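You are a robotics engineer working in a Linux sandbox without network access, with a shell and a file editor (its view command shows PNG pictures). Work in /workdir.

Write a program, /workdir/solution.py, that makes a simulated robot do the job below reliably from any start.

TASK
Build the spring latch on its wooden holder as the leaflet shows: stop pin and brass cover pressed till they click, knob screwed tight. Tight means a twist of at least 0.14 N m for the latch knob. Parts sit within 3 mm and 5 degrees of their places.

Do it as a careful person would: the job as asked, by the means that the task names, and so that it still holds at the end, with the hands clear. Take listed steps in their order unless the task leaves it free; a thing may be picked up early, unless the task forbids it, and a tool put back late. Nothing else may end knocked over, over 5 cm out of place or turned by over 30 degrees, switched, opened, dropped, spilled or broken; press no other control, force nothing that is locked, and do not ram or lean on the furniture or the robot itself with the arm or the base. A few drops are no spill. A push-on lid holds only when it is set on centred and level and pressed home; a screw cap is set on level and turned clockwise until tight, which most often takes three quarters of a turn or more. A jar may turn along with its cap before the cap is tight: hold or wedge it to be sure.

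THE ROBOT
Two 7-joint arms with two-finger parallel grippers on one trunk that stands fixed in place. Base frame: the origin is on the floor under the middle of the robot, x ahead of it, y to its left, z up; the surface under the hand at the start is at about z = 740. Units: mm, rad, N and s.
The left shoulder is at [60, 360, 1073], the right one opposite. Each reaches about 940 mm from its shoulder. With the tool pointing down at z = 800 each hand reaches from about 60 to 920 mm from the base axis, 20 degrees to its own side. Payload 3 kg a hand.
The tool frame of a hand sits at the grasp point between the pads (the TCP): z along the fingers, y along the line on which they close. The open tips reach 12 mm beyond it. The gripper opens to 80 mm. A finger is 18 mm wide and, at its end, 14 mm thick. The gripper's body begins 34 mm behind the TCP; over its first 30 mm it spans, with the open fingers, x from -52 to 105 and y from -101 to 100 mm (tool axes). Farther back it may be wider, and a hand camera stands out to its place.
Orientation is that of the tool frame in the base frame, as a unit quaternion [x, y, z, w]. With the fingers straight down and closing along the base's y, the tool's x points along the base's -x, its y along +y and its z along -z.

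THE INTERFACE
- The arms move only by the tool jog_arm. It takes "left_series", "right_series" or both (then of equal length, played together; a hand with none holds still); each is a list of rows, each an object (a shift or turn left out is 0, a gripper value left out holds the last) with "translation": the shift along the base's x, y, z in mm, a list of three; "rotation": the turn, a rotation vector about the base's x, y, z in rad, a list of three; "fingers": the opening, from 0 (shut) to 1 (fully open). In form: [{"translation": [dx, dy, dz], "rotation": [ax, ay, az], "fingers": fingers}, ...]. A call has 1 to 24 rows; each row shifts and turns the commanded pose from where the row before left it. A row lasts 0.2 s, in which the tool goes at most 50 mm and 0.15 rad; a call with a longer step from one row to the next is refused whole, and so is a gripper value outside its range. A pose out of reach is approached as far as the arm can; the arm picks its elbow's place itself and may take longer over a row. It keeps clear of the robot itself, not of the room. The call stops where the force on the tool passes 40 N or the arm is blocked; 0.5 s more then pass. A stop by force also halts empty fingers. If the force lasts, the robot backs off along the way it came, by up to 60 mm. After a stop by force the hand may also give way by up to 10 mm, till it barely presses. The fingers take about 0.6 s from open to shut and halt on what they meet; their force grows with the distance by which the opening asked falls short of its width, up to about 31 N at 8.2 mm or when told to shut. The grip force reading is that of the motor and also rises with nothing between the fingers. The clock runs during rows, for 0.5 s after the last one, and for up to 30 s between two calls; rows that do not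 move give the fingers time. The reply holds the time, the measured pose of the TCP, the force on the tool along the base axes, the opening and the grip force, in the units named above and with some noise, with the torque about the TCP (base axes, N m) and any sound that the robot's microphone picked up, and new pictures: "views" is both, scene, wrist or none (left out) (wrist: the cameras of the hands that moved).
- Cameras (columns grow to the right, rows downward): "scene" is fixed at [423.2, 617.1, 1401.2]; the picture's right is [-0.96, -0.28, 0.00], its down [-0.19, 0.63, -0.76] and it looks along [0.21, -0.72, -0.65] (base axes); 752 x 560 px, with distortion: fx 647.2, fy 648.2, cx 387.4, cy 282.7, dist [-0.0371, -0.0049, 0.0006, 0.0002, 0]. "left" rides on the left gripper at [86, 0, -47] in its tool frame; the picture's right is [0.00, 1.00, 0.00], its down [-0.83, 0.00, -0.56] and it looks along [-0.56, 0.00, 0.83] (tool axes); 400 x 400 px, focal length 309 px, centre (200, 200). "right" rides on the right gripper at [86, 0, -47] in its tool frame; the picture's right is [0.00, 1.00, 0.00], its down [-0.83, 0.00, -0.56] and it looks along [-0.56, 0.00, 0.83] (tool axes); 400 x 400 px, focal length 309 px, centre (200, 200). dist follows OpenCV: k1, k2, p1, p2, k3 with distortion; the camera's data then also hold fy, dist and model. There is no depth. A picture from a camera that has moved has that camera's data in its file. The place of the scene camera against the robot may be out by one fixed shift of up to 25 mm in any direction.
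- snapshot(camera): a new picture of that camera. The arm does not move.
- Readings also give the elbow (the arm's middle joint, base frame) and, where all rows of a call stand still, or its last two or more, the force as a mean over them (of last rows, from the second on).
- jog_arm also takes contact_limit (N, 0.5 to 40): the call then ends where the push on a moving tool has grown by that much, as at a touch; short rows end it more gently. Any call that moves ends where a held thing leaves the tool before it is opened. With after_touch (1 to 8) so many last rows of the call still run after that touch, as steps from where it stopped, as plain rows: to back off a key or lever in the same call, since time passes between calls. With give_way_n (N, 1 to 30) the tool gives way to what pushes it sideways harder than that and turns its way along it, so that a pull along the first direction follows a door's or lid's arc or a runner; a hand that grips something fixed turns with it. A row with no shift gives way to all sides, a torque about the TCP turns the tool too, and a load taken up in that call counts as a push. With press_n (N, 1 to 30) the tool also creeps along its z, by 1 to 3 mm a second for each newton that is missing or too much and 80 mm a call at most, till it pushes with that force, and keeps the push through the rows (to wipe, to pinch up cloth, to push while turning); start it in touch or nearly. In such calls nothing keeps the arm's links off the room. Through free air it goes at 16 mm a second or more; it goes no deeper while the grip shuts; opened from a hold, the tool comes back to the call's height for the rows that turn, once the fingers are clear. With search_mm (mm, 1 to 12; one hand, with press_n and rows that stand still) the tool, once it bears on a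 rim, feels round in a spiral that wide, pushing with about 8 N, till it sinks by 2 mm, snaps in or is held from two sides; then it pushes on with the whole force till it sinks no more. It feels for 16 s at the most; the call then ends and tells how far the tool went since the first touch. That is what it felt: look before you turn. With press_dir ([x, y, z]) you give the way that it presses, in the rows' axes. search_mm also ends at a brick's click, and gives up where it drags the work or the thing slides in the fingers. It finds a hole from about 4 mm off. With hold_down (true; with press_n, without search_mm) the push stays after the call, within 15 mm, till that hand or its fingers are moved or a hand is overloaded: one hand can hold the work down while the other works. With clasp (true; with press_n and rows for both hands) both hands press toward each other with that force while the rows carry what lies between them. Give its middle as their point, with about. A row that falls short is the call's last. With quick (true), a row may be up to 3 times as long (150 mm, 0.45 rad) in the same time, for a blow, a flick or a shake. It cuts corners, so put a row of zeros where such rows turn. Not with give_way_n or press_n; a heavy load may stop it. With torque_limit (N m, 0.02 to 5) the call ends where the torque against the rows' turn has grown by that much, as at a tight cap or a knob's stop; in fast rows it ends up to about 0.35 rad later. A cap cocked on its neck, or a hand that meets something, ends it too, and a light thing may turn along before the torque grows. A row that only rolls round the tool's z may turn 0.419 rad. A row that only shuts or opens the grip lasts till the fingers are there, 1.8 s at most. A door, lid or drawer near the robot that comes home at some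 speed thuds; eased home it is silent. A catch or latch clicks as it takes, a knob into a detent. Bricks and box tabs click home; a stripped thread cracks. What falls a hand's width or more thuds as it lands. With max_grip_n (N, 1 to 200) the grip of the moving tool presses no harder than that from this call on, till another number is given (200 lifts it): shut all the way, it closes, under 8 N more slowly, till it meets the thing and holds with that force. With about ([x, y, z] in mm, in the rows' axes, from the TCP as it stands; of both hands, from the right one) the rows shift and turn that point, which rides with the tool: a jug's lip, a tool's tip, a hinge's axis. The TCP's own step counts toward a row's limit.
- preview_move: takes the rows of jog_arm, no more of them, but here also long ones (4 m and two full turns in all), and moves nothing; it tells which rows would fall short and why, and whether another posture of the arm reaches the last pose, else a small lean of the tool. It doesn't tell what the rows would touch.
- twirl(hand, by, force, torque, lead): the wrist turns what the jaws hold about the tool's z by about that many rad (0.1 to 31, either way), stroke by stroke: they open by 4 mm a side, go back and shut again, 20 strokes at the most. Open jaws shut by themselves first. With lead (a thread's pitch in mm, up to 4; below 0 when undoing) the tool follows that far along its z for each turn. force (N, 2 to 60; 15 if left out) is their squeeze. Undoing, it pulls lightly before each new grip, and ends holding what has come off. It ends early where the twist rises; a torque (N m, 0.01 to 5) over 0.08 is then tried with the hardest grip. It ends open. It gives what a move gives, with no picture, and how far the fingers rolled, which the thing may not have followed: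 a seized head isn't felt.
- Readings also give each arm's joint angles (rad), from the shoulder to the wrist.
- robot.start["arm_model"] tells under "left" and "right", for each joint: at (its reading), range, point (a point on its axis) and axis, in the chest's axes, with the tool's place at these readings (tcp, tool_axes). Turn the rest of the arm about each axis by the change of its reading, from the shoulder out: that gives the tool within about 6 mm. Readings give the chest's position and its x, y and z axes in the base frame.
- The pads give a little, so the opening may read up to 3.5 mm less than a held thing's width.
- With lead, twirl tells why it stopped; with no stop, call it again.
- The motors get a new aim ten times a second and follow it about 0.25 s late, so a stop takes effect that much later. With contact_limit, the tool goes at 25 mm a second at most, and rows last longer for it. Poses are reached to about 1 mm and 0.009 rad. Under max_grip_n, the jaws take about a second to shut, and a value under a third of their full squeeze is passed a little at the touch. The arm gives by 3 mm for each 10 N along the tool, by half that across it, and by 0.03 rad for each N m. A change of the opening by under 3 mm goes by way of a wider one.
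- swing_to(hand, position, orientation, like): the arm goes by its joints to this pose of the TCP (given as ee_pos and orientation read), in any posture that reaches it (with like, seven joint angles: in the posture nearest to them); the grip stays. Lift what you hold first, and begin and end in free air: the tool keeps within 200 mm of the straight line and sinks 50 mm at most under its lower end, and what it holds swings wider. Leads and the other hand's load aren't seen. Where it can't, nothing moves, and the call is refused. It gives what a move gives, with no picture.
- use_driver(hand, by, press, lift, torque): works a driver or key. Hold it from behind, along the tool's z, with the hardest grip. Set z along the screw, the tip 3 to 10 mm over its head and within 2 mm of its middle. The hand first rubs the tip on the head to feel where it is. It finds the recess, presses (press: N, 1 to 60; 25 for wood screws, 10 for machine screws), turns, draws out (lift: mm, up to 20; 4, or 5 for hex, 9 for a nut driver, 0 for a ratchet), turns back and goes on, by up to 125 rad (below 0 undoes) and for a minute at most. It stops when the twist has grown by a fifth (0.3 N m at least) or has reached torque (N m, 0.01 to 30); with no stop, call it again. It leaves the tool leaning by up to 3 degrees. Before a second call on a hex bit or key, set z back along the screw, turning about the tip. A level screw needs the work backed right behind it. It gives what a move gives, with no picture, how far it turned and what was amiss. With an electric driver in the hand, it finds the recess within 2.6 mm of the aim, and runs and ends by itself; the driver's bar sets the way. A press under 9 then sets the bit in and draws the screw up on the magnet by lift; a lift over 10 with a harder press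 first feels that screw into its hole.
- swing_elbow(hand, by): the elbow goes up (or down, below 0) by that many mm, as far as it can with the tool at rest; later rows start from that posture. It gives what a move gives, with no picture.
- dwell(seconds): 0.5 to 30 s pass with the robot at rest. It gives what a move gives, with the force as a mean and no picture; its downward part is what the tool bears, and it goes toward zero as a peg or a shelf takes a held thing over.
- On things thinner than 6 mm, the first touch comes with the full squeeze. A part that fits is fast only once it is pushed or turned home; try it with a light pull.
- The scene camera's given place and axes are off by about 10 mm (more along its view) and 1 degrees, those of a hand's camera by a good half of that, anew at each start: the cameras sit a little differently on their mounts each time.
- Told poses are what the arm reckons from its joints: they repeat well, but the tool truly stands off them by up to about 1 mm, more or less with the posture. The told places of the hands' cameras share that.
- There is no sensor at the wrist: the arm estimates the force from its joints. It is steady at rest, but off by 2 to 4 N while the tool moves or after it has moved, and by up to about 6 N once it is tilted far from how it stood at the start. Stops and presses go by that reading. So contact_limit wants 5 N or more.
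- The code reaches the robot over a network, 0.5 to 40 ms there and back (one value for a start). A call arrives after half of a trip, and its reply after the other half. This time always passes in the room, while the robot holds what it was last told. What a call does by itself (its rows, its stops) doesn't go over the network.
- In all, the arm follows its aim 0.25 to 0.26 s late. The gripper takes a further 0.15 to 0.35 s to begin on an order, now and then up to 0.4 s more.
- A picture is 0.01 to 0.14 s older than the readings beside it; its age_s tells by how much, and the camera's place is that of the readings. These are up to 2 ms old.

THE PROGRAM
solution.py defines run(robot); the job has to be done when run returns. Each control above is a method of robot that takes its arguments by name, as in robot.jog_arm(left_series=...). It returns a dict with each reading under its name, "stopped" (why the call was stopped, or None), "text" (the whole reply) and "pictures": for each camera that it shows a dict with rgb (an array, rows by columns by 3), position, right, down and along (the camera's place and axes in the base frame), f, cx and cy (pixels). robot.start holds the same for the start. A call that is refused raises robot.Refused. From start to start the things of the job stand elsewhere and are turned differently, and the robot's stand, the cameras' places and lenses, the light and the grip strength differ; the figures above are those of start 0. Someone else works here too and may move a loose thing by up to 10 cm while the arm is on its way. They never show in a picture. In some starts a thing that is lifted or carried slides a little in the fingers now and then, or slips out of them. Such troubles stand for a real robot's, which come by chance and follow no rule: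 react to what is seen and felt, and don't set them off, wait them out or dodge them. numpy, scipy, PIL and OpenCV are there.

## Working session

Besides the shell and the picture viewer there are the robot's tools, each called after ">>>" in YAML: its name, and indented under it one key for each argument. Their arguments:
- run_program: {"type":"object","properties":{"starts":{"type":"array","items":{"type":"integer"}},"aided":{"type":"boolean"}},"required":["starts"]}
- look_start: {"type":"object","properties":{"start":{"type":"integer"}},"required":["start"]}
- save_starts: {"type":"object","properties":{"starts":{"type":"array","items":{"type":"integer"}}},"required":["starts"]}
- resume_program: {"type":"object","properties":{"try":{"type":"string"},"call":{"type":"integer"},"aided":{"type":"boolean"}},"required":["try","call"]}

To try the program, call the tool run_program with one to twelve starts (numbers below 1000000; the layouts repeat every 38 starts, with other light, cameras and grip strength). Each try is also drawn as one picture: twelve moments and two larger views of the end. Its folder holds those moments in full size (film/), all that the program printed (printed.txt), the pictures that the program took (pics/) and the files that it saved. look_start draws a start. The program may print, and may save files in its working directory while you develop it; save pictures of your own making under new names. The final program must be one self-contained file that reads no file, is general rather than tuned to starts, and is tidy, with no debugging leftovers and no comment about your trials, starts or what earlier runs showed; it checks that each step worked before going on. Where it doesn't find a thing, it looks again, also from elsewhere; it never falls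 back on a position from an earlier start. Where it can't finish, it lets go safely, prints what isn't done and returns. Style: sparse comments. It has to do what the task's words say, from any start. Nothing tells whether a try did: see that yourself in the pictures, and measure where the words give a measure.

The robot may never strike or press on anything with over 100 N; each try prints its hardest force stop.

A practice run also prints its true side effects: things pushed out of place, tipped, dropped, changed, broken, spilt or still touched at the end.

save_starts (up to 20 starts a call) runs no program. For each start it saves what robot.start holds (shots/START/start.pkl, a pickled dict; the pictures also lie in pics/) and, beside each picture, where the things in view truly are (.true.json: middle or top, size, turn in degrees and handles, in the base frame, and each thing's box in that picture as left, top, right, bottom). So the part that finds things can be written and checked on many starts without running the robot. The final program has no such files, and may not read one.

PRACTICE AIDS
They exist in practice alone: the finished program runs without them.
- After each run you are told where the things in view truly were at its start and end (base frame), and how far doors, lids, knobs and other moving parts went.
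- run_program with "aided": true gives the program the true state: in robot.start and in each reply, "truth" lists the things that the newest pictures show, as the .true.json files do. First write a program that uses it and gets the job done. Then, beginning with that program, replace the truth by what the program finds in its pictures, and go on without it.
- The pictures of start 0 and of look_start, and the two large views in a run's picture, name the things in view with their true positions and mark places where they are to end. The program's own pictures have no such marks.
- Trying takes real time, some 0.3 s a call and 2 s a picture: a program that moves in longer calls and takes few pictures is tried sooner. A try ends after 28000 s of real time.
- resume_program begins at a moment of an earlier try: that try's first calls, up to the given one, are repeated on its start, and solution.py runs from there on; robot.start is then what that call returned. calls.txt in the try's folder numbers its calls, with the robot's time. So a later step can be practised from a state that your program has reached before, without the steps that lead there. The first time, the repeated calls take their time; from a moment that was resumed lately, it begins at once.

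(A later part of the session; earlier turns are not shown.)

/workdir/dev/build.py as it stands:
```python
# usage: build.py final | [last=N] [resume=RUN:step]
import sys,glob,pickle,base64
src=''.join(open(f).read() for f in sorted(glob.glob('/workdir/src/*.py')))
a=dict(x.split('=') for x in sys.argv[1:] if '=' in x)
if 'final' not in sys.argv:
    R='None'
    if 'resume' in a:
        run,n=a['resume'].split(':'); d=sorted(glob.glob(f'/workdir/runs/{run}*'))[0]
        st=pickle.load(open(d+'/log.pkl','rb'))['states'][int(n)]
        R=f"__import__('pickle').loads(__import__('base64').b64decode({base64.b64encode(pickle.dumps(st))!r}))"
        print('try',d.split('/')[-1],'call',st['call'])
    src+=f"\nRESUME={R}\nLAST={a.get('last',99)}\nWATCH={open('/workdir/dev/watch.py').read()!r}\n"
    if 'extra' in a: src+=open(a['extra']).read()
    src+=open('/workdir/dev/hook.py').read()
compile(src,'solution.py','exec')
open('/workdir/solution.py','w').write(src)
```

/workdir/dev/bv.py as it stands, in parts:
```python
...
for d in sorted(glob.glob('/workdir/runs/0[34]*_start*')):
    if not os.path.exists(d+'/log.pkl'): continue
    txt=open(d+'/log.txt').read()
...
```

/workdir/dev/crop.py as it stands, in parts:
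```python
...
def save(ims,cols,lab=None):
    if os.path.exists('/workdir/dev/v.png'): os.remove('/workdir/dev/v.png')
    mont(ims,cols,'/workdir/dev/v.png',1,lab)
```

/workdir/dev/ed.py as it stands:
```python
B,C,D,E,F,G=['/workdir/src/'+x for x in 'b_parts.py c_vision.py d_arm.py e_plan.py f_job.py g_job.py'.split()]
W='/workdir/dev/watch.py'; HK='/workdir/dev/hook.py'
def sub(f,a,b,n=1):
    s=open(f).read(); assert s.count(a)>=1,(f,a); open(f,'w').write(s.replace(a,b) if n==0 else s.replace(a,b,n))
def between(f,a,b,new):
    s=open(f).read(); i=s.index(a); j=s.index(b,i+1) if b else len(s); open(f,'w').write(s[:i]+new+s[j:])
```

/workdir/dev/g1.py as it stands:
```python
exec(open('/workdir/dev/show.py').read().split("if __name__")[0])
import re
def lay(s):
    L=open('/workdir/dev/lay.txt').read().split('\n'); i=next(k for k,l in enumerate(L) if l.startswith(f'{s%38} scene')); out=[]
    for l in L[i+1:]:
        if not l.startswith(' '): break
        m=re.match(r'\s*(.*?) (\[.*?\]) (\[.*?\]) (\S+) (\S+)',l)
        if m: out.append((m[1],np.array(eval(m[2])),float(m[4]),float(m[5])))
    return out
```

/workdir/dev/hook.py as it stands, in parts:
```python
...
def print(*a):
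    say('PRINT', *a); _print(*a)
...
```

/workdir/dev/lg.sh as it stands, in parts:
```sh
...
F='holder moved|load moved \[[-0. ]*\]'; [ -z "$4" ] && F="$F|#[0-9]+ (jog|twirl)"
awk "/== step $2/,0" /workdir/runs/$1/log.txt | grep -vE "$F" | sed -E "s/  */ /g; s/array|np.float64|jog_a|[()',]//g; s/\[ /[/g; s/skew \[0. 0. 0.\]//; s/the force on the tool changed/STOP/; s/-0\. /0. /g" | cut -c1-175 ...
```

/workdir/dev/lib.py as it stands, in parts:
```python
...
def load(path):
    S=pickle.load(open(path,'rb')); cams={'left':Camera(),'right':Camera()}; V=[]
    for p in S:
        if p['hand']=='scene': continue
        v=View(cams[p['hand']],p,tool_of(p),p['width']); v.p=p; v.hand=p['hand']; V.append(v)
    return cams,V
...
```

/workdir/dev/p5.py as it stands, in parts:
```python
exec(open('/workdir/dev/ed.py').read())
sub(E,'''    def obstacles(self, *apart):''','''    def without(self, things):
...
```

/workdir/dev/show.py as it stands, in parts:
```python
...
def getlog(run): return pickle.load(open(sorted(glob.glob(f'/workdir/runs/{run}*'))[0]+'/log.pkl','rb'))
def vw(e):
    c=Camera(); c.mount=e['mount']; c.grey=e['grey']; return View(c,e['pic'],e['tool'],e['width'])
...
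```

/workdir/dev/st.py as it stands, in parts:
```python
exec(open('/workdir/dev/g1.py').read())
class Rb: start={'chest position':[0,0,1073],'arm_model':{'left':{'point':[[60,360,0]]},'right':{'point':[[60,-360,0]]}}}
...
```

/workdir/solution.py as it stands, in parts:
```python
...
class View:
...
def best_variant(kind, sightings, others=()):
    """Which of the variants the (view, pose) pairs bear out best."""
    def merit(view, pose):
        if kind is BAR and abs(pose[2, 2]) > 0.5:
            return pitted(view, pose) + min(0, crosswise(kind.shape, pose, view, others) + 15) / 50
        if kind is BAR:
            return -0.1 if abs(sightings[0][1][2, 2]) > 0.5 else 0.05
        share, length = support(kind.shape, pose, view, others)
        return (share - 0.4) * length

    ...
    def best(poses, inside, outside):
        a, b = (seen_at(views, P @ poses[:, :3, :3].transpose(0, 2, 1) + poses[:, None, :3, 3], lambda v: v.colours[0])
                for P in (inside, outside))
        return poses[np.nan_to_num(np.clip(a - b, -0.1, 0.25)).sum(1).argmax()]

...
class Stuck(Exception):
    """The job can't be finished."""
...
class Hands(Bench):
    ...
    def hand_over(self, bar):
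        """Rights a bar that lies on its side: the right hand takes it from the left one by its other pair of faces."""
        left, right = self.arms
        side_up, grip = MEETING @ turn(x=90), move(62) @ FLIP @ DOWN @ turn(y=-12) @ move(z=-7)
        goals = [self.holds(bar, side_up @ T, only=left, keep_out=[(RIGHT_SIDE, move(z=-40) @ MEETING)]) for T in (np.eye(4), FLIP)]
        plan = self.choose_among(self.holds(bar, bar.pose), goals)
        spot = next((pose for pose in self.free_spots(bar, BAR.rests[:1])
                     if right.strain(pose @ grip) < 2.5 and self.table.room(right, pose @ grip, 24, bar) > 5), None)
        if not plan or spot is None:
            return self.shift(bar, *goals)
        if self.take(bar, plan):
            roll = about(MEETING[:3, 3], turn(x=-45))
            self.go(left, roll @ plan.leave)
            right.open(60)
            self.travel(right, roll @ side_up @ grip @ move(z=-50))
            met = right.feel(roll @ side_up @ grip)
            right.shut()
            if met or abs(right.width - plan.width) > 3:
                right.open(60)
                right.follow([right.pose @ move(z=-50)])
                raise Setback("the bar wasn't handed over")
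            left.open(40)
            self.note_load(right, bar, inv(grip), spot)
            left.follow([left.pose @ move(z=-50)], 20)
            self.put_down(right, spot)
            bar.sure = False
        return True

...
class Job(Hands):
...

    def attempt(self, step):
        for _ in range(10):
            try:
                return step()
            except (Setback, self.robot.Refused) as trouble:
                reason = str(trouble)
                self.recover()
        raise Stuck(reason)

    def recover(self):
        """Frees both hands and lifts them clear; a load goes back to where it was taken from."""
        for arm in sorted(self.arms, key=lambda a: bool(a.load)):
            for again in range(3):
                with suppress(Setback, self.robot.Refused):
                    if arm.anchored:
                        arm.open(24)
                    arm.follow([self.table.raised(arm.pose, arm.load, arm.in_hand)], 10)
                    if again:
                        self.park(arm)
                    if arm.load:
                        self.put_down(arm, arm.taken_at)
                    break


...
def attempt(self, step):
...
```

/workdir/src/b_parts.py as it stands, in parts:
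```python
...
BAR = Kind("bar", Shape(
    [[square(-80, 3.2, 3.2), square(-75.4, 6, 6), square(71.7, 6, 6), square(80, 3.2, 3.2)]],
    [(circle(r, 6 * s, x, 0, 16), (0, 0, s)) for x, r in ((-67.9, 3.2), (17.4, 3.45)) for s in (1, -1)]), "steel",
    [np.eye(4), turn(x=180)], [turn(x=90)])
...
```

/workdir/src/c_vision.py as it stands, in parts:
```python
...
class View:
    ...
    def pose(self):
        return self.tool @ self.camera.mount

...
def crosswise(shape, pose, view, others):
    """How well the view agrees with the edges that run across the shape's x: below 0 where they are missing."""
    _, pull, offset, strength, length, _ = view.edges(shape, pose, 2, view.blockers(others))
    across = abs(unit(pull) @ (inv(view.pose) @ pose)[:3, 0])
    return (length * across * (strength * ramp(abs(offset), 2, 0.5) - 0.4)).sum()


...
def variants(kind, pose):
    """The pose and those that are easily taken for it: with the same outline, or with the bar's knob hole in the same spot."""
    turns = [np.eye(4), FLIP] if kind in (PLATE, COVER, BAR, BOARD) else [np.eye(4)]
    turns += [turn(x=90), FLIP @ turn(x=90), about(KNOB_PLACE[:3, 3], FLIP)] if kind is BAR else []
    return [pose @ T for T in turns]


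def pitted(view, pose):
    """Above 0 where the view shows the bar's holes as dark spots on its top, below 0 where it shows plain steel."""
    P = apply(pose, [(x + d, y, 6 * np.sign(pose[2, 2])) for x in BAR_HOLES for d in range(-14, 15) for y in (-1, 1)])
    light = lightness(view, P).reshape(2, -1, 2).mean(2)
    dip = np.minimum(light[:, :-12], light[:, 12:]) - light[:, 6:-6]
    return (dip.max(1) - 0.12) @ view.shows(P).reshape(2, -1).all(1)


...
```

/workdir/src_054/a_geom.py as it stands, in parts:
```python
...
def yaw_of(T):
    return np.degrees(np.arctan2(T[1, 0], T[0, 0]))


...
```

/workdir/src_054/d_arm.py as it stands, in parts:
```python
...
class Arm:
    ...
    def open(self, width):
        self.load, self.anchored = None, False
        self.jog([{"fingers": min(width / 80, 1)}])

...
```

```bash
cd /workdir; awk '/== step 5/,/== step 6/' runs/055_start210/log.txt | sed -E "s/  */ /g; s/array|np.float64|jog_a|[()',]//g; s/\[ /[/g" | grep -v "swing\|holder moved\|contac: 25\|max_gr" | cut -c1-150 | head -75; grep -c "== step 6" runs/055_start210/log.txt; grep "== end" runs/055_start210/log.txt; ls -l --time-style=full-iso runs/055_start21*/film.png; grep -n "== step 6" runs/055_start210/log.txt | cut -c1-60
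```

```text
== step 5 at call 143 clock 239.0 [0.4 1. 0.4] [-0.1 -0.5 -0.3]
 plan bar [508.9 -11.4 746. ] tilt 0 None
 inspect bar True [508.1 -12.3 746. ] tilt 180 v39 tip 0 res [0.78 508 -12 746]
 plan bar [508.1 -12.3 746. ] tilt 180 None
 NOTE unwind left [-0.1 -0.5 -0.3 2.7 -0.2 0.9 -0.2] [-0.1 -0.5 -0.3 2.7 -0.2 0.9 -0.3] [399.7 499.7 1000.2]
 inspect cover True [694.3 -254.3 754. ] tilt 0 v41 tip 0 res [0.82 694 -254 754]
 plan bar [508.1 -12.3 746. ] tilt 180 None
 plan cover [694.3 -254.3 754. ] tilt 0 1.7 right lean [-0. -0.] [0. -0.] yaw -63 0 open 49.5 skew [0. 0. 0.] at [0. 0. 20.] to [618.1 65.5 760. ]
 #163  r {contac: 7} [135.6 39.5 19.3] F [0.4 0.4 -0.3] w 49.4 
 take cover True moved [1.6 -0.6 0. 0.1] rates [0.82 0.89]
 v45 load moved [-0.2 -0.1 0.1 0.1 -0.2 0.2] rate 0.62
 #171  r {contac: 6} [-185.8 -37.1 19.2] F [-0.8 -0.3 2.8] w 37.4 
 shift cover True [618.1 65.5 754. ]
 plan bar [508.1 -12.3 746. ] tilt 180 3.3 right lean [0. -0.] [0.  -0.2] yaw 76 -90 open 23.8 skew [0. 0. 0.] at [60.  0.  7.5] to [654.6 -184.5 782.
 #180  r {contac: 7} [-166. -132. 12.8] F [-1.3 0.9 0.5] w 23.5 
 #186  r {} [-165.9 -131.4 71.2] F [-0.7 0.9 -1.4] w 0.0 the held thing left the tool;
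 SETBACK #187 the bar slipped out of the fingers
== step 5 at call 189 clock 312.6 [-0.1 -0.5 -0.3] [0.5 0.6 0.2]
 stock bar:[508 -11 746]
 inspect bar True [508.7 -11. 746. ] tilt 0 v51 tip 0 res [0.8 509 -11 746]
 plan bar [508.7 -11. 746. ] tilt 0 3.3 right lean [0. -0.] [0.  -0.2] yaw 75 -90 open 23.8 skew [0. 0. 0.] at [60.  0.  7.5] to [654.6 -184.5 782.3]
 #203  r {contac: 7} [-166.4 -131.5 13.3] F [-0.4 1.4 0.9] w 23.8 
 take bar True moved [-0.1 0.4 -0. -0.2] rates [0.93 0.84]
 #209  r {} [-63.6 -93.4 72.4] F [0. -0.4 0.2] w 0.0 the held thing left the tool;
 SETBACK #211 the bar slipped out of the fingers
== step 5 at call 213 clock 346.8 [-0.1 -0.5 -0.3] [0.4 0.5 0.1]
 stock bar:[502 -34 746]
 inspect bar True [505.2 -28.8 746. ] tilt 90 v57 tip 0 res [0.8 505 -29 746]
 plan bar [505.2 -28.8 746. ] tilt 90 None
 NOTE unwind right [0.1 -0.5 -0.5 2.7 -0.3 0.9 -0.1] [-0.1 -0.5 -0.3 2.7 -0.2 0.9 -0.3] [399. -500. 999.7]
 plan bar [505.2 -28.8 746. ] tilt 90 6.0 left lean [0. -0.] [-0. -0.] yaw 58 0 open 23.8 skew [0. 0. 0.] at [-60.  -7.5 0. ] to [460.  0.  937.5]
 #229  l {contac: 7} [-40.4 -181.8 14. ] F [-2.7 -0.9 1.6] w 23.5 
 take bar True moved [-0.1 0. 0.7 -0. ] rates [0.84 0.89]
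 #239  r {contac: 7} [-116.5 -70.5 194.9] F [2.1 0.1 -1. ] w 60.0 
 NOTE unwind left [-2.6 0.8 2.2 2.7 -0.7 1.1 0.1] [-0.1 -0.5 -0.3 2.7 -0.2 0.9 -0.3] [399.6 501.1 1000. ]
 v62 load moved [-0.1 0.2 -0.2 0.1 -0. -0. ] rate 0.16
 #249  r {contac: 6} [-120.1 -168.8 14.5] F [0.9 0.6 0.4] w 11.8 
 NOTE hand_over True [518.1 55.5 746. ]
 stock bar:[519 58 746]
 inspect bar True [517.9 56.7 746. ] tilt 90 v65 tip 0 res [0.9 518 57 746]
 plan bar [517.9 56.7 746. ] tilt 90 None
 NOTE unwind right [0.4 -0.7 -0.8 2.7 -0.6 1. 0. ] [-0.1 -0.5 -0.3 2.7 -0.2 0.9 -0.3] [398.5 -500. 999.9]
 plan bar [517.9 56.7 746. ] tilt 90 6.7 left lean [0. 0.] [-0. -0.] yaw -120 0 open 17.8 skew [0. 0. 0.] at [-60.  -7.5 0. ] to [460.  0.  937.5]
 take bar False moved [1.7 0. -0.2 0.2] rates [0.85 0.82]
 NOTE hand_over True [516.8 55.3 745.9]
 NOTE unwind left [-0.1 -0.5 -0.3 2.7 -0.2 0.9 -0.3] [-0.1 -0.5 -0.3 2.7 -0.2 0.9 -0.3] [399.4 499.6 999.4]
 plan bar [516.8 55.3 745.9] tilt 0 2.3 right lean [-0. 0.] [0.  -0.2] yaw 60 90 open 23.8 skew [0. 0. 0.] at [60.  -0.  7.5] to [654.6 -184.5 782.3]
 take bar False moved [-1.6 0.8 -0. -0.2] rates [0.85]
 plan bar [518.3 56.3 745.9] tilt 90 None
 NOTE unwind right [-0.1 -0.5 -0.3 2.7 -0.1 0.9 -0.3] [-0.1 -0.5 -0.2 2.7 -0.1 0.9 -0.3] [400.3 -499.9 999.6]
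 plan bar [518.3 56.3 745.9] tilt 90 6.9 left lean [-0. 0.] [-0. -0.] yaw -120 0 open 17.8 skew [0. 0. 0.] at [-60.  -7.5 0. ] to [460.  0.  937.5]
 take bar False moved [1.5 0.1 -0.8 0.2] rates [0.85 0.84]
 NOTE hand_over True [516.9 55.4 745.9]
 NOTE unwind left [-0.1 -0.5 -0.3 2.7 -0.2 0.9 -0.3] [-0.1 -0.5 -0.3 2.7 -0.2 0.9 -0.3] [400.6 499.1 998.8]
 plan bar [516.9 55.4 745.9] tilt 0 2.3 right lean [-0. 0.] [0.  -0.2] yaw 60 90 open 23.8 skew [0. 0. 0.] at [60.  -0.  7.5] to [654.6 -184.5 782.3]
 take bar False moved [-1.6 0.9 -0. 179.8] rates [0.85]
 plan bar [518.5 56.3 745.9] tilt 0 5.1 right lean [-0. 0.] [0.  -0.2] yaw 60 -90 open 17.8 skew [0. 0. 0.] at [60.  0.  7.5] to [654.6 -184.5 782.3]
 #293  r {contac: 7} [-230.1 -106.4 13.2] F [-0. 0.8 1.8] w 17.8 
 take bar True moved [1.6 0.7 -0. -0.1] rates [0.92 0.8]
 v75 load moved [-1.5 -0.3 2.4 -0.1 -5.6 -0. ] rate 0.65
 v76 load moved [-0.6 -0.2 2. -0. 1.1 0.1] rate 0.55
 hover leave [192.7 1. 47.6]
 #307  r {contac: 15} [171. 1. 48.] F [0.7 0.9 -3. ] w 11.8 
 #308  r {contac: 15} [162.9 1.2 47.2] F [1.5 2.6 0.6] w 11.8 
 #309  r {contac: 15} [127.4 0.6 46.2] F [1.3 1.2 -1.1] w 11.8 
 #310  r {contac: 15} [92.3 1. 46.5] F [3.2 0.1 2.8] w 11.8 
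 #311  r {contac: 15} [63. 0.9 46.2] F [2.4 2.6 2.1] w 11.8 
 VERIFY v77 bar [-0.4 -0.5 -0.4 0.3 2.2 1. ] sup 0.80 279
 cpu 22
== step 6 at call 314 clock 517.3 [-0.1 -0.5 -0.3] [0.6 0.6 -0.3]
10
== end call 1276 clock 2193.2 cpu 141
-rw-r--r-- 1 agent agent 1187471 1970-01-01 00:00:00.000000000 +0000 runs/055_start210/film.png
-rw-r--r-- 1 agent agent 1248906 1970-01-01 00:00:00.000000000 +0000 runs/055_start217/film.png
150:== step 6 at call 314 clock 517.3 [-0.1 -0.5 -0.3] [ 0.6
191:== step 6 at call 430 clock 719.6 [0.5 0.6 0.2] [-0.1 -0
221:== step 6 at call 515 clock 869.3 [0.4 0.6 0.3] [-0.1 -0
250:== step 6 at call 610 clock 1028.7 [0.3 0.6 0.4] [-0.1 -
280:== step 6 at call 702 clock 1183.2 [0.3 0.6 0.4] [-0.1 -
308:== step 6 at call 788 clock 1334.7 [0.3 0.6 0.4] [-0.1 -
336:== step 6 at call 873 clock 1484.9 [0.3 0.6 0.4] [-0.1 -
368:== step 6 at call 963 clock 1640.4 [0.3 0.6 0.4] [-0.1 -
401:== step 6 at call 1040 clock 1750.9 [0.3 0.9 0.5] [0.2 0
463:== step 6 at call 1185 clock 2020.9 [0.8 1.1 0.2] [-0.1 
```

```bash
cd /workdir && python dev/show.py 055_start210 "[56,57,64,65,66,67,68,69,70,71,72,73,74,77,82,83]" 6 0.7 plain; cat > dev/x.py <<'E'
exec(open('/workdir/dev/g1.py').read())
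L=getlog('055_start210')['log']
for i in (56,57,64,65,66,67,68,69,70,71,72,73,74,77):
    e=L[i]; T=e['things']; k=[t[0] for t in T].index('bar'); pose=T[k][1]; v=vw(e)
    print(i,e['tag'],'z',round(pose[2,2]),'yaw',round(yaw_of(pose)),[(round(pitted(v,p),2),round(crosswise(BAR.shape,p,v,()))) if abs(p[2,2])>.5 else '-' for p in variants(BAR,pose)])
E
python dev/x.py
```

```text
56 look_at z 0 yaw 58 ['-', '-', (np.float32(-0.12), -42), (np.float32(-0.25), -34), '-']
57 look_at z 0 yaw 58 ['-', '-', (np.float32(-0.25), 0), (np.float32(-0.2), -9), '-']
64 look_at z 0 yaw 60 ['-', '-', (np.float32(-0.32), -24), (np.float32(-0.24), -10), '-']
65 look_at z 0 yaw -120 ['-', '-', (np.float32(-0.25), 8), (np.float32(-0.24), -11), '-']
66 reach z 0 yaw -120 ['-', '-', (np.float32(-0.17), -12), (np.float32(-0.23), -5), '-']
67 reach z 1 yaw -120 [(np.float32(0.36), 22), (np.float32(-0.11), 8), '-', '-', (np.float32(0.0), -5)]
68 reach z 0 yaw -120 ['-', '-', (np.float32(-0.23), 5), (np.float32(-0.12), -10), '-']
69 reach z 0 yaw -120 ['-', '-', (np.float32(-0.17), -10), (np.float32(-0.23), -4), '-']
70 reach z 1 yaw -120 [(np.float32(0.29), 7), (np.float32(-0.1), 3), '-', '-', (np.float32(0.0), -7)]
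71 reach z 1 yaw 60 [(np.float32(-0.09), -12), (np.float32(-0.26), 6), '-', '-', (np.float32(-0.25), -19)]
72 reach z 1 yaw 60 [(np.float32(-0.04), -9), (np.float32(-0.13), -29), '-', '-', (np.float32(-0.16), -25)]
73 reach z 1 yaw 60 [(np.float32(-0.05), -17), (np.float32(-0.11), -34), '-', '-', (np.float32(-0.2), -24)]
74 note_load z 1 yaw 60 [(np.float32(-0.12), -18), (np.float32(-0.11), -44), '-', '-', (np.float32(-0.12), -18)]
77 verify z 1 yaw -90 [(np.float32(-0.16), -22), (np.float32(0.0), -21), '-', '-', (np.float32(-0.3), -27)]
```

View /workdir/dev/v.png

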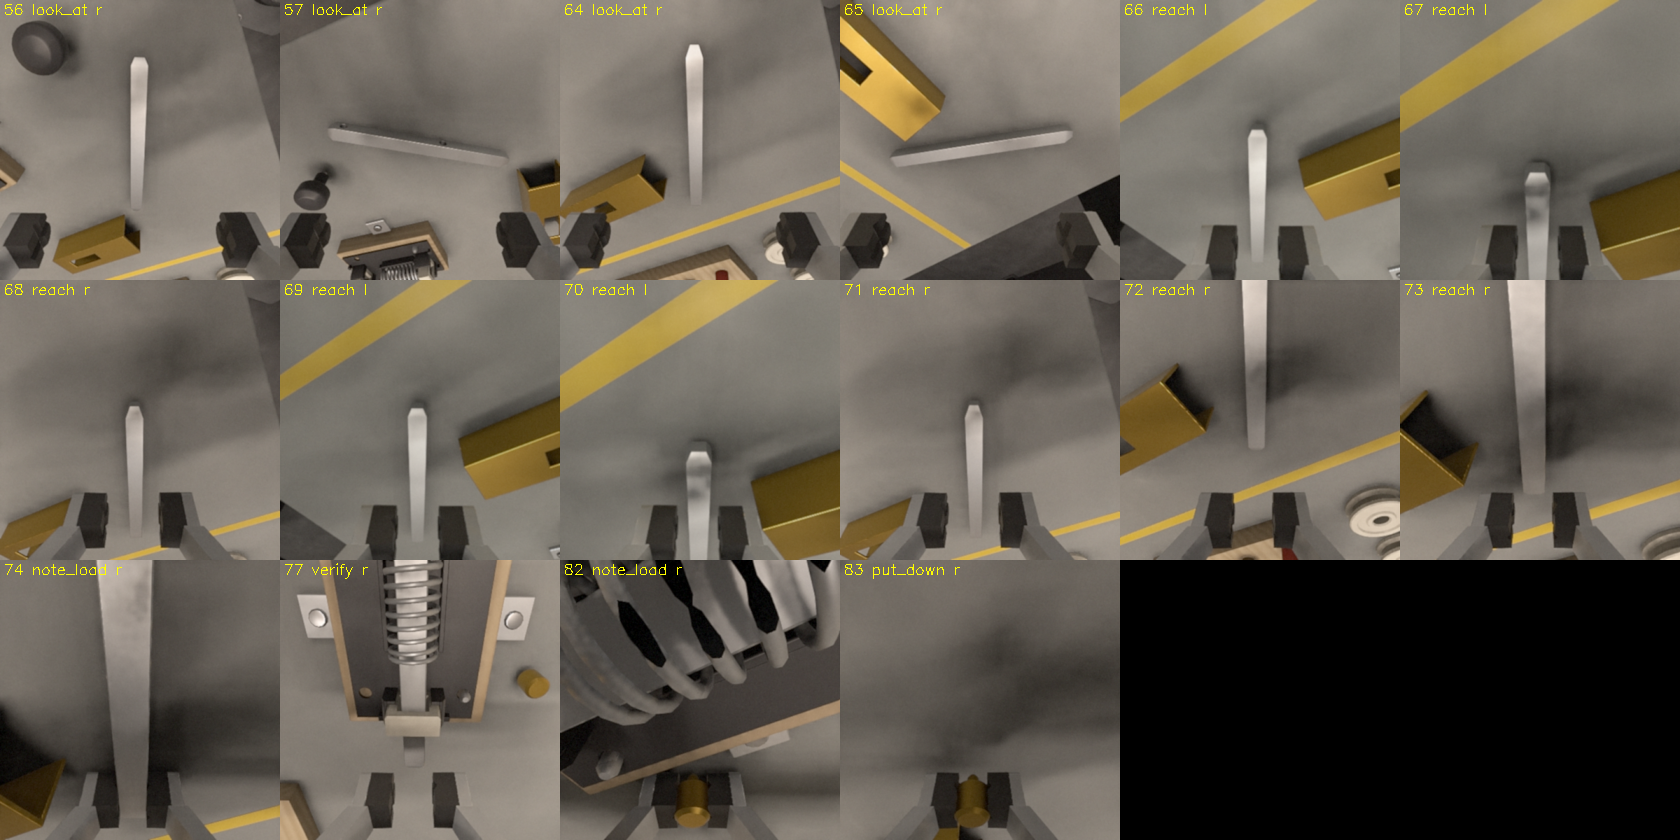

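```bash
cd /workdir && python dev/show.py 055_start210 "[58,59,60,61,62,63,64,65]" 4 1 plain; grep -A3 "NOTE hand_over True" runs/0[3-5]*/log.txt | grep -E "inspect bar True" | cut -c1-110 | head; grep -B12 "NOTE hand_over True" runs/055_start210/log.txt | grep "#2[34]" | cut -c1-150; grep -n -i "thud" runs/055_start210/log.txt | head -3
```

```text
runs/052_start163/log.txt-  inspect bar True [550.1 193.5 746. ] tilt 90 v281 tip 0 res [(0.78, 550, 194, 746)
runs/054_start210/log.txt-  inspect bar True [518.3   1.2 746. ] tilt 180 v79 tip 0 res [(0.78, 518, 1, 746)]
runs/055_start210/log.txt-  inspect bar True [517.9  56.7 746. ] tilt 90 v65 tip 0 res [(0.9, 518, 57, 746)]
      #230 jog_a l {'max_gr': 60} [ -40.4 -181.8   14. ] F [-2.  -0.6  0.3] w 11.5   
      #239 jog_a r {'contac': 7} [-116.5  -70.5  194.9] F [ 2.1  0.1 -1. ] w 60.0   
      #240 jog_a r {'max_gr': 60} [-116.   -70.7  194.7] F [ 1.9 -0.6 -2.6] w 11.8   
      #246 swing l {'positi': [400.0, 500.7, 1000.0], 'orient': [-0.002, 1.0, -0.002, 0.0], 'like': [0, -0.5, 0, 2.7, 0, 0.9, 0]} [-621.2 -255.1  259.
      #249 jog_a r {'contac': 6} [-120.1 -168.8   14.5] F [0.9 0.6 0.4] w 11.8   
```

View /workdir/dev/v.png

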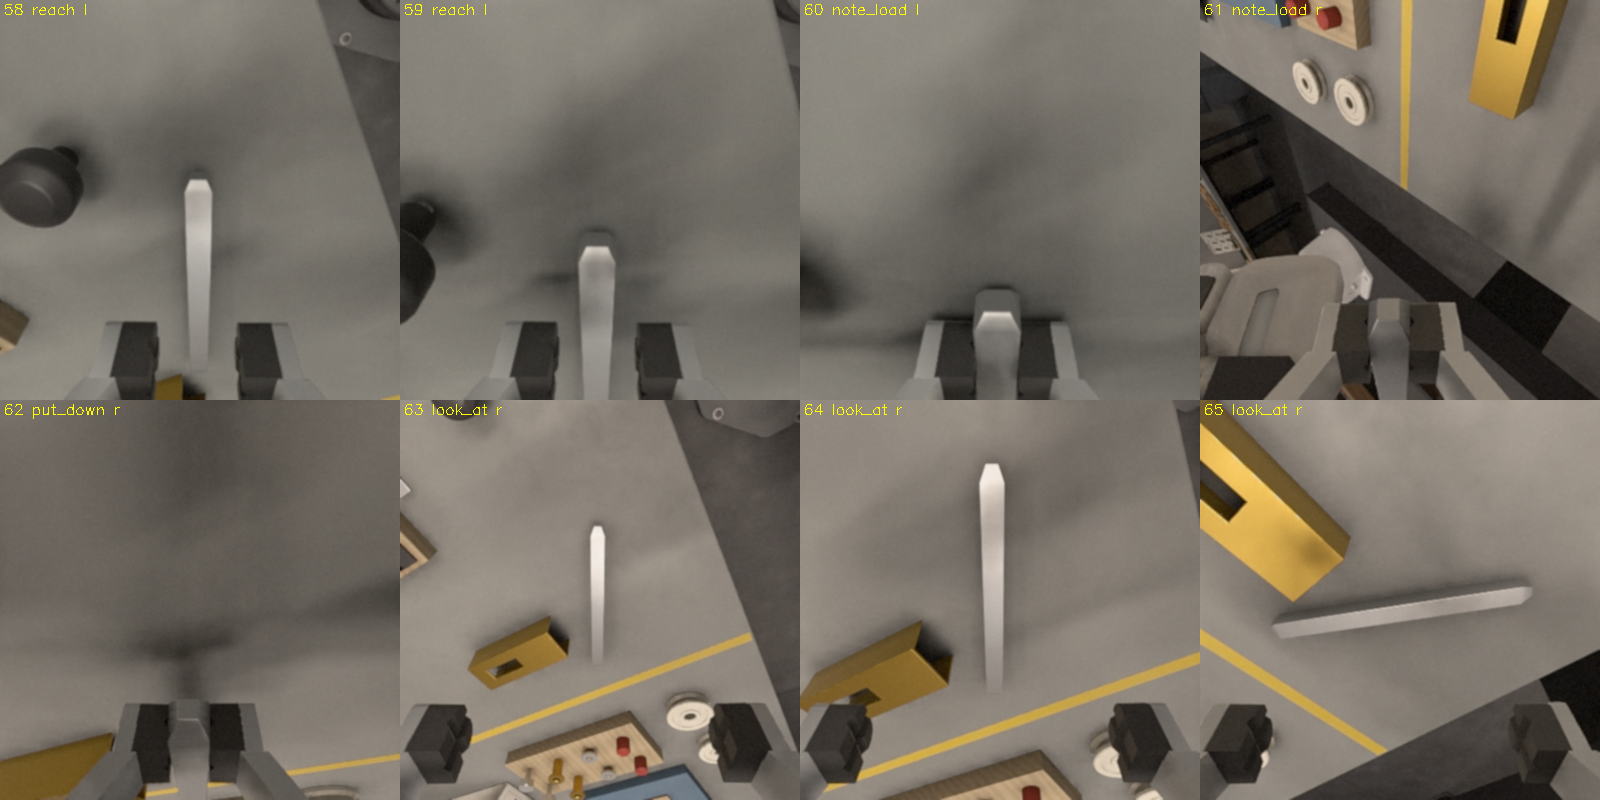

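```bash
cd /workdir && cat > dev/x.py <<'E'
exec(open('/workdir/dev/g1.py').read())
for d in sorted(glob.glob('/workdir/runs/05[2-5]_start*')):
    run=d.split('/')[-1]
    if run in('052_start163',): continue
    L=pickle.load(open(d+'/log.pkl','rb'))['log']; s=''
    for i,e in enumerate(L):
        T=e['things']; k=[t[0] for t in T].index('bar'); pose=T[k][1]
        if e['tag']=='note_load' and e['load']==k:
            vals=[]
            for f in L[i-2:i]:
                p=f['things'][k][1]; v=vw(f)
                if abs(p[2,2])>.5: vals.append(round(float(pitted(v,p)+min(0,crosswise(BAR.shape,p,v,())+15)/50),2))
            s+=f' {vals}'
    print(run[4:],s,end=' | ')
E
timeout 60 python dev/x.py; grep -n "best_variant" src/*.py | cut -c1-170
```

```text
start152  | start153  | start155  | start156  | start157  | start161  | start162  | start164  | start165  | start166  | start167  | start155  | start163  | start166  | start206  | start207  | start208  | start209  | start210  | start211  | start212  | start213  | start214  | start215  | start216  | start221  | start210  | start217  | src/c_vision.py:367:def best_variant(kind, sightings, others=()):
src/c_vision.py:390:            i = best_variant(kind, fitted)
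src/c_vision.py:446:        pose = variants(kind, pose)[best_variant(kind, [(view, pose) for view in views], others)]
src/g_job.py:50:            turned = len(views) and best_variant(thing.kind, [(v, thing.pose) for v in views], others)
```

```bash
cd /workdir && sed -i "s/if e\['tag'\]=='note_load' and e\['load'\]==k:/if e['tag']=='note_load' and i+1<len(L) and L[i+1]['load']==k:/" dev/x.py && timeout 40 python dev/x.py
```

```text
start152  [0.61, 0.19] | start153  [2.55, 1.76] | start155  [2.65, 1.75] | start156  [2.32, 2.17] [0.89, 0.78] [2.19, 1.51] | start157  [3.11, 1.87] | start161  [0.5, 0.21] | start162  [0.54, 0.28] | start164  [2.28, 1.53] | start165  [2.0, 1.49] | start166  [2.44, 1.21] [2.28, 1.69] | start167  [2.19, 1.19] | start155  [2.81, 1.84] | start163  [2.9, 1.63] [2.88, 1.54] | start166  [2.06, 1.52] | start206  [2.65, 1.79] | start207  [0.51, 0.15] | start208  [2.57, 1.67] | start209  [2.65, 1.34] | start210  [0.37, 0.41] [] [0.92, 0.81] | start211  [2.5, 1.44] | start212  [2.24, 1.51] | start213  [1.83, 1.11] [2.0, 1.21] | start214  [2.67, 1.36] | start215  [2.49, 1.66] | start216  [2.48, 1.49] | start221  [2.24, 1.3] | start210  [] [-0.04, -0.09] | start217  [2.2, 1.42] | 
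```

```bash
cd /workdir && cat > dev/y.py <<'E'
exec(open('/workdir/dev/ed.py').read())
sub(C,'''def best_variant(kind, sightings, others=()):
    """Which of the variants the (view, pose) pairs bear out best."""''','''def best_variant(kind, sightings, others=(), close=False):
    """Which of the variants the (view, pose) pairs bear out best. From close by, an upright bar has to show its holes."""''')
sub(C,"return -0.1 if abs(sightings[0][1][2, 2]) > 0.5 else 0.05","return 0.12 if close else -0.1 if abs(sightings[0][1][2, 2]) > 0.5 else 0.05")
sub(G,"[(v, thing.pose) for v in views], others)","[(v, thing.pose) for v in views], others, close=True)")
sub(G,'''"""Rights a bar that lies on its side: the right hand takes it from the left one by its other pair of faces."""''',
      '''"""Rolls a bar whose holes aren't on top: the right hand takes it from the left one by its other pair of faces."""''')
between(G,'''    def attempt(self, step):''','''    def recover(self):''','''    def attempt(self, step):
        reasons = []
        while len(reasons) < 10 and sum("go in" in reason for reason in reasons) < 4:
            try:
                return step()
            except (Setback, self.robot.Refused) as trouble:
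                reasons.append(str(trouble))
                self.recover()
        raise Stuck(reasons[-1])

''')
E
python dev/y.py && python dev/build.py final && python -c "
import ast,re
s=open('solution.py').read(); ast.parse(s); import solution
print(len(s.split('\n')),'lines', [w for w in ('pickle','open(\"','hook','truth','LOG') if w in s], s.count('print('))
print([n for n in set(re.findall(r'def (\w+)',s)) if len(re.findall(r'\b'+n+r'\b',s))<2])
" && head -22 solution.py && cp solution.py dev/final_056.py
```

```text
1953 lines [] 1
[]
import copy
import itertools
from collections import namedtuple
from contextlib import suppress
from functools import cached_property, lru_cache

import cv2
import numpy as np
from scipy.spatial.transform import Rotation

TABLE = 740.0
MIDDLE = (560, 0)
inv = np.linalg.inv
norm = np.linalg.norm


# ---------------------------------------------------------------- geometry

def move(x=0.0, y=0.0, z=0.0):
    T = np.eye(4)
    T[:3, 3] = x, y, z
    return T
```

>>> run_program:
  starts: [380,381]

```text
start 380: the program ran to its end; ended at 649 s after 333 calls; force stops 0; side effects: none; picture: runs/056_start380/film.png
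truly, at the start (base frame, mm): latch plate middle [791.0, 122.0, 749.0], turned 50.0 degrees; nylon guide middle [746.0, 233.0, 753.0], turned -151.0 degrees; nylon guide middle [718.0, -124.0, 753.0], turned 13.0 degrees; coil spring middle [835.0, -35.0, 751.0], turned 177.0 degrees; latch bar middle [605.0, -57.0, 746.0], turned 77.0 degrees; brass cover middle [718.0, -231.0, 754.0], turned -152.0 degrees; latch knob middle [518.0, -52.0, 760.0], turned 59.0 degrees; stop pin middle [590.0, 84.0, 750.0], turned -145.0 degrees; knob board middle [570.0, -215.0, 749.0], turned -90.0 degrees; rubber buffer middle [640.0, 349.0, 769.0], turned -90.0 degrees; axle washer middle [690.0, 349.0, 770.0], turned -90.0 degrees; nylon wheel middle [548.0, 350.0, 749.0], turned -90.0 degrees; brass bush middle [740.0, 349.0, 773.0], turned -90.0 degrees; rubber buffer middle [640.0, 401.0, 769.0], turned -90.0 degrees; axle washer middle [690.0, 401.0, 770.0], turned -90.0 degrees; axle bolt middle [790.0, 349.0, 765.0], turned -70.0 degrees
truly, at the end (base frame, mm): latch plate middle [705.0, -20.0, 769.0], turned -91.0 degrees; nylon guide middle [706.0, 22.0, 776.0], turned 89.0 degrees; coil spring middle [705.0, -11.0, 776.0], turned 89.0 degrees; latch bar middle [704.0, -25.0, 775.0], turned -91.0 degrees; brass cover middle [705.0, -20.0, 777.0], turned -91.0 degrees; stop pin middle [706.0, 43.0, 785.0], turned 166.0 degrees; knob board middle [570.0, -215.0, 749.0], turned -90.0 degrees; brass bush middle [740.0, 401.0, 773.0], turned -90.0 degrees; axle board middle [715.0, 375.0, 756.0], turned -90.0 degrees

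start 381: the program ran to its end; ended at 778 s after 431 calls; force stops 0; side effects: none; picture: runs/056_start381/film.png
truly, at the start (base frame, mm): latch plate middle [784.0, 175.0, 749.0], turned -27.0 degrees; nylon guide middle [671.0, -25.0, 753.0], turned 85.0 degrees; nylon guide middle [561.0, -55.0, 753.0], turned -88.0 degrees; coil spring middle [655.0, 92.0, 751.0], turned 180.0 degrees; latch bar middle [635.0, 207.0, 746.0], turned -96.0 degrees; brass cover middle [735.0, -96.0, 754.0], turned -151.0 degrees; latch knob middle [823.0, -90.0, 760.0], turned -79.0 degrees; stop pin middle [540.0, -187.0, 750.0], turned 12.0 degrees; knob board middle [620.0, -165.0, 749.0], turned -90.0 degrees; nylon wheel middle [598.0, 400.0, 749.0], turned -90.0 degrees; rubber buffer middle [690.0, 399.0, 769.0], turned -90.0 degrees; nylon wheel middle [590.0, 495.0, 749.0], turned -90.0 degrees; rubber buffer middle [690.0, 451.0, 769.0], turned -90.0 degrees; axle washer middle [740.0, 399.0, 770.0], turned -90.0 degrees; axle washer middle [740.0, 451.0, 770.0], turned -90.0 degrees; brass bush middle [790.0, 399.0, 773.0], turned -90.0 degrees
truly, at the end (base frame, mm): latch plate middle [755.0, 30.0, 769.0], turned -91.0 degrees; nylon guide middle [754.0, -12.0, 776.0], turned 89.0 degrees; nylon guide middle [756.0, 72.0, 776.0], turned -91.0 degrees; coil spring middle [755.0, 39.0, 776.0], turned 90.0 degrees; latch bar middle [755.0, 25.0, 775.0], turned -92.0 degrees; brass cover middle [755.0, 30.0, 777.0], turned -91.0 degrees; latch knob middle [755.0, 8.0, 796.0], turned 161.0 degrees; stop pin middle [757.0, 93.0, 785.0], turned -4.0 degrees; nylon wheel middle [590.0, 495.0, 749.0], turned -90.0 degrees; nylon wheel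 middle [598.0, 400.0, 749.0], turned -90.0 degrees; rubber buffer middle [690.0, 451.0, 769.0], turned -90.0 degrees; rubber buffer middle [690.0, 399.0, 769.0], turned -90.0 degrees; axle washer middle [740.0, 451.0, 770.0], turned -90.0 degrees; axle washer middle [740.0, 399.0, 770.0], turned -90.0 degrees; axle board middle [765.0, 425.0, 756.0], turned -90.0 degrees
```

```bash
cd /workdir; cmp solution.py dev/final_056.py && echo same; cat runs/056_start38*/printed.txt; for s in 380 381; do echo "-- $s"; grep -n "twirl\|torque" runs/056_start$s/calls.txt | tail -5 | cut -c1-260; echo "slips: $(grep -c 'left the tool' runs/056_start$s/calls.txt)"; done; head -3 runs/056_start380/calls.txt | cut -c1-200; ls runs/056_start380/film | tail -5; ls runs/056_start380/pics | tail -3
echo "knob twist at the stop, last dev runs:"; for d in runs/054_start21[2-6] runs/054_start221 runs/055_start217 runs/054_start207; do echo $d $(grep -c "slipped" $d/log.txt) $(grep "twirl" $d/log.txt | tail -1 | grep -o "the twist.*") $(grep "'torque': 0.3" $d/log.txt | tail -1 | grep -o "the torque.*"); done
```

```text
same
-- 380
312:312 527.8 s twirl
319:319 574.1 s twirl
322:322 633.6 s twirl
slips: 0
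-- 381
407:407 653.9 s twirl
414:414 700.6 s twirl
417:417 760.0 s twirl
slips: 0
1 2.1 s jog_arm
2 4.3 s jog_arm
3 6.6 s jog_arm
07_262s.png
08_325s.png
09_403s.png
10_472s.png
11_649s.png
330_right.png
332_right.json
332_right.png
knob twist at the stop, last dev runs:
runs/054_start212 0 the twist at the wrist rose to the torque grew by the amount
runs/054_start213 0 the twist at the wrist rose to the torque grew by the amount
runs/054_start214 0 the twist at the wrist rose to the torque grew by the amount
runs/054_start215 0 the twist at the wrist rose to the torque grew by the amount
runs/054_start216 0 the twist at the wrist rose to the torque grew by the amount
runs/054_start221 2 the twist at the wrist rose to the torque grew by the amount
runs/055_start217 0 the twist at the wrist rose to the torque grew by the amount
runs/054_start207 0 the twist at the wrist rose to the torque grew by the amount
```

View /workdir/runs/056_start380/film.png

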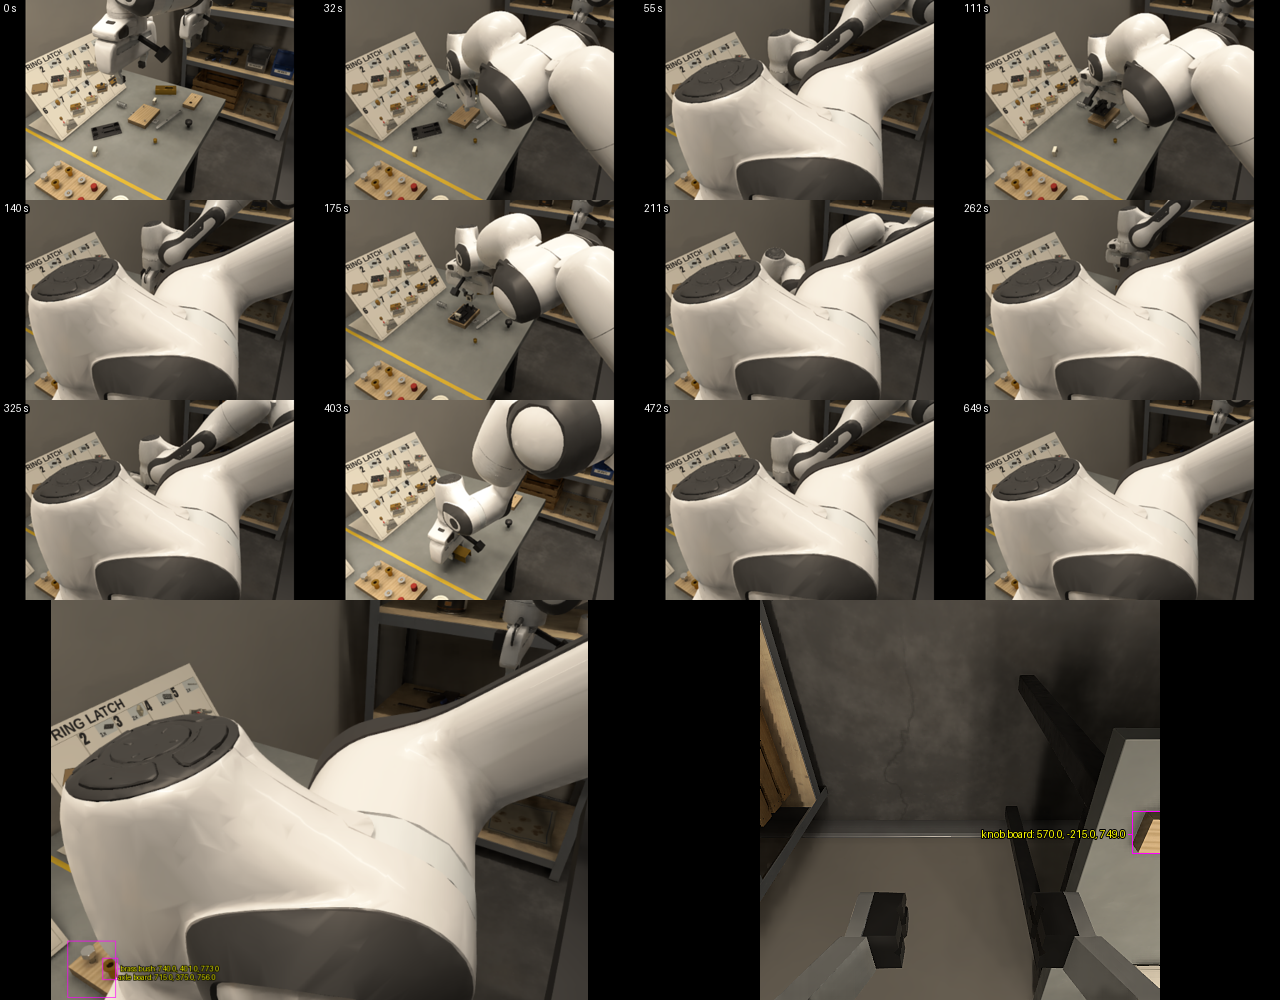

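```bash
cd /workdir && python - <<'E'
import glob
from PIL import Image, ImageDraw
fs=[]
for d in ('056_start380','054_start207','056_start381'):
    p=sorted(glob.glob(f'runs/{d}/pics/*.png'),key=lambda f:int(f.split('/')[-1].split('_')[0]))
    fs+= [f for f in p if 'scene' not in f][-4:]
M=Image.new('RGB',(1600,1200))
for i,f in enumerate(fs):
    im=Image.open(f).convert('RGB').resize((400,400)); ImageDraw.Draw(im).text((4,4),f[5:],fill='yellow'); M.paste(im,(i%4*400,i//4*400))
M.save('dev/v.png')
E
grep -h "SETBACK" runs/054_start21[2-6]/log.txt runs/054_start221/log.txt runs/055_start217/log.txt; grep -h SETBACK runs/055_start210/log.txt | sed 's/#[0-9]*//' | sort | uniq -c
```

```text
  SETBACK #116 the spring didn't meet the posts
  SETBACK #79 the plate slipped out of the fingers
  SETBACK #133 the plate slipped out of the fingers
      2   SETBACK  the bar slipped out of the fingers
      1   SETBACK  the stop pin didn't click
      9   SETBACK  the stop pin didn't go in
```

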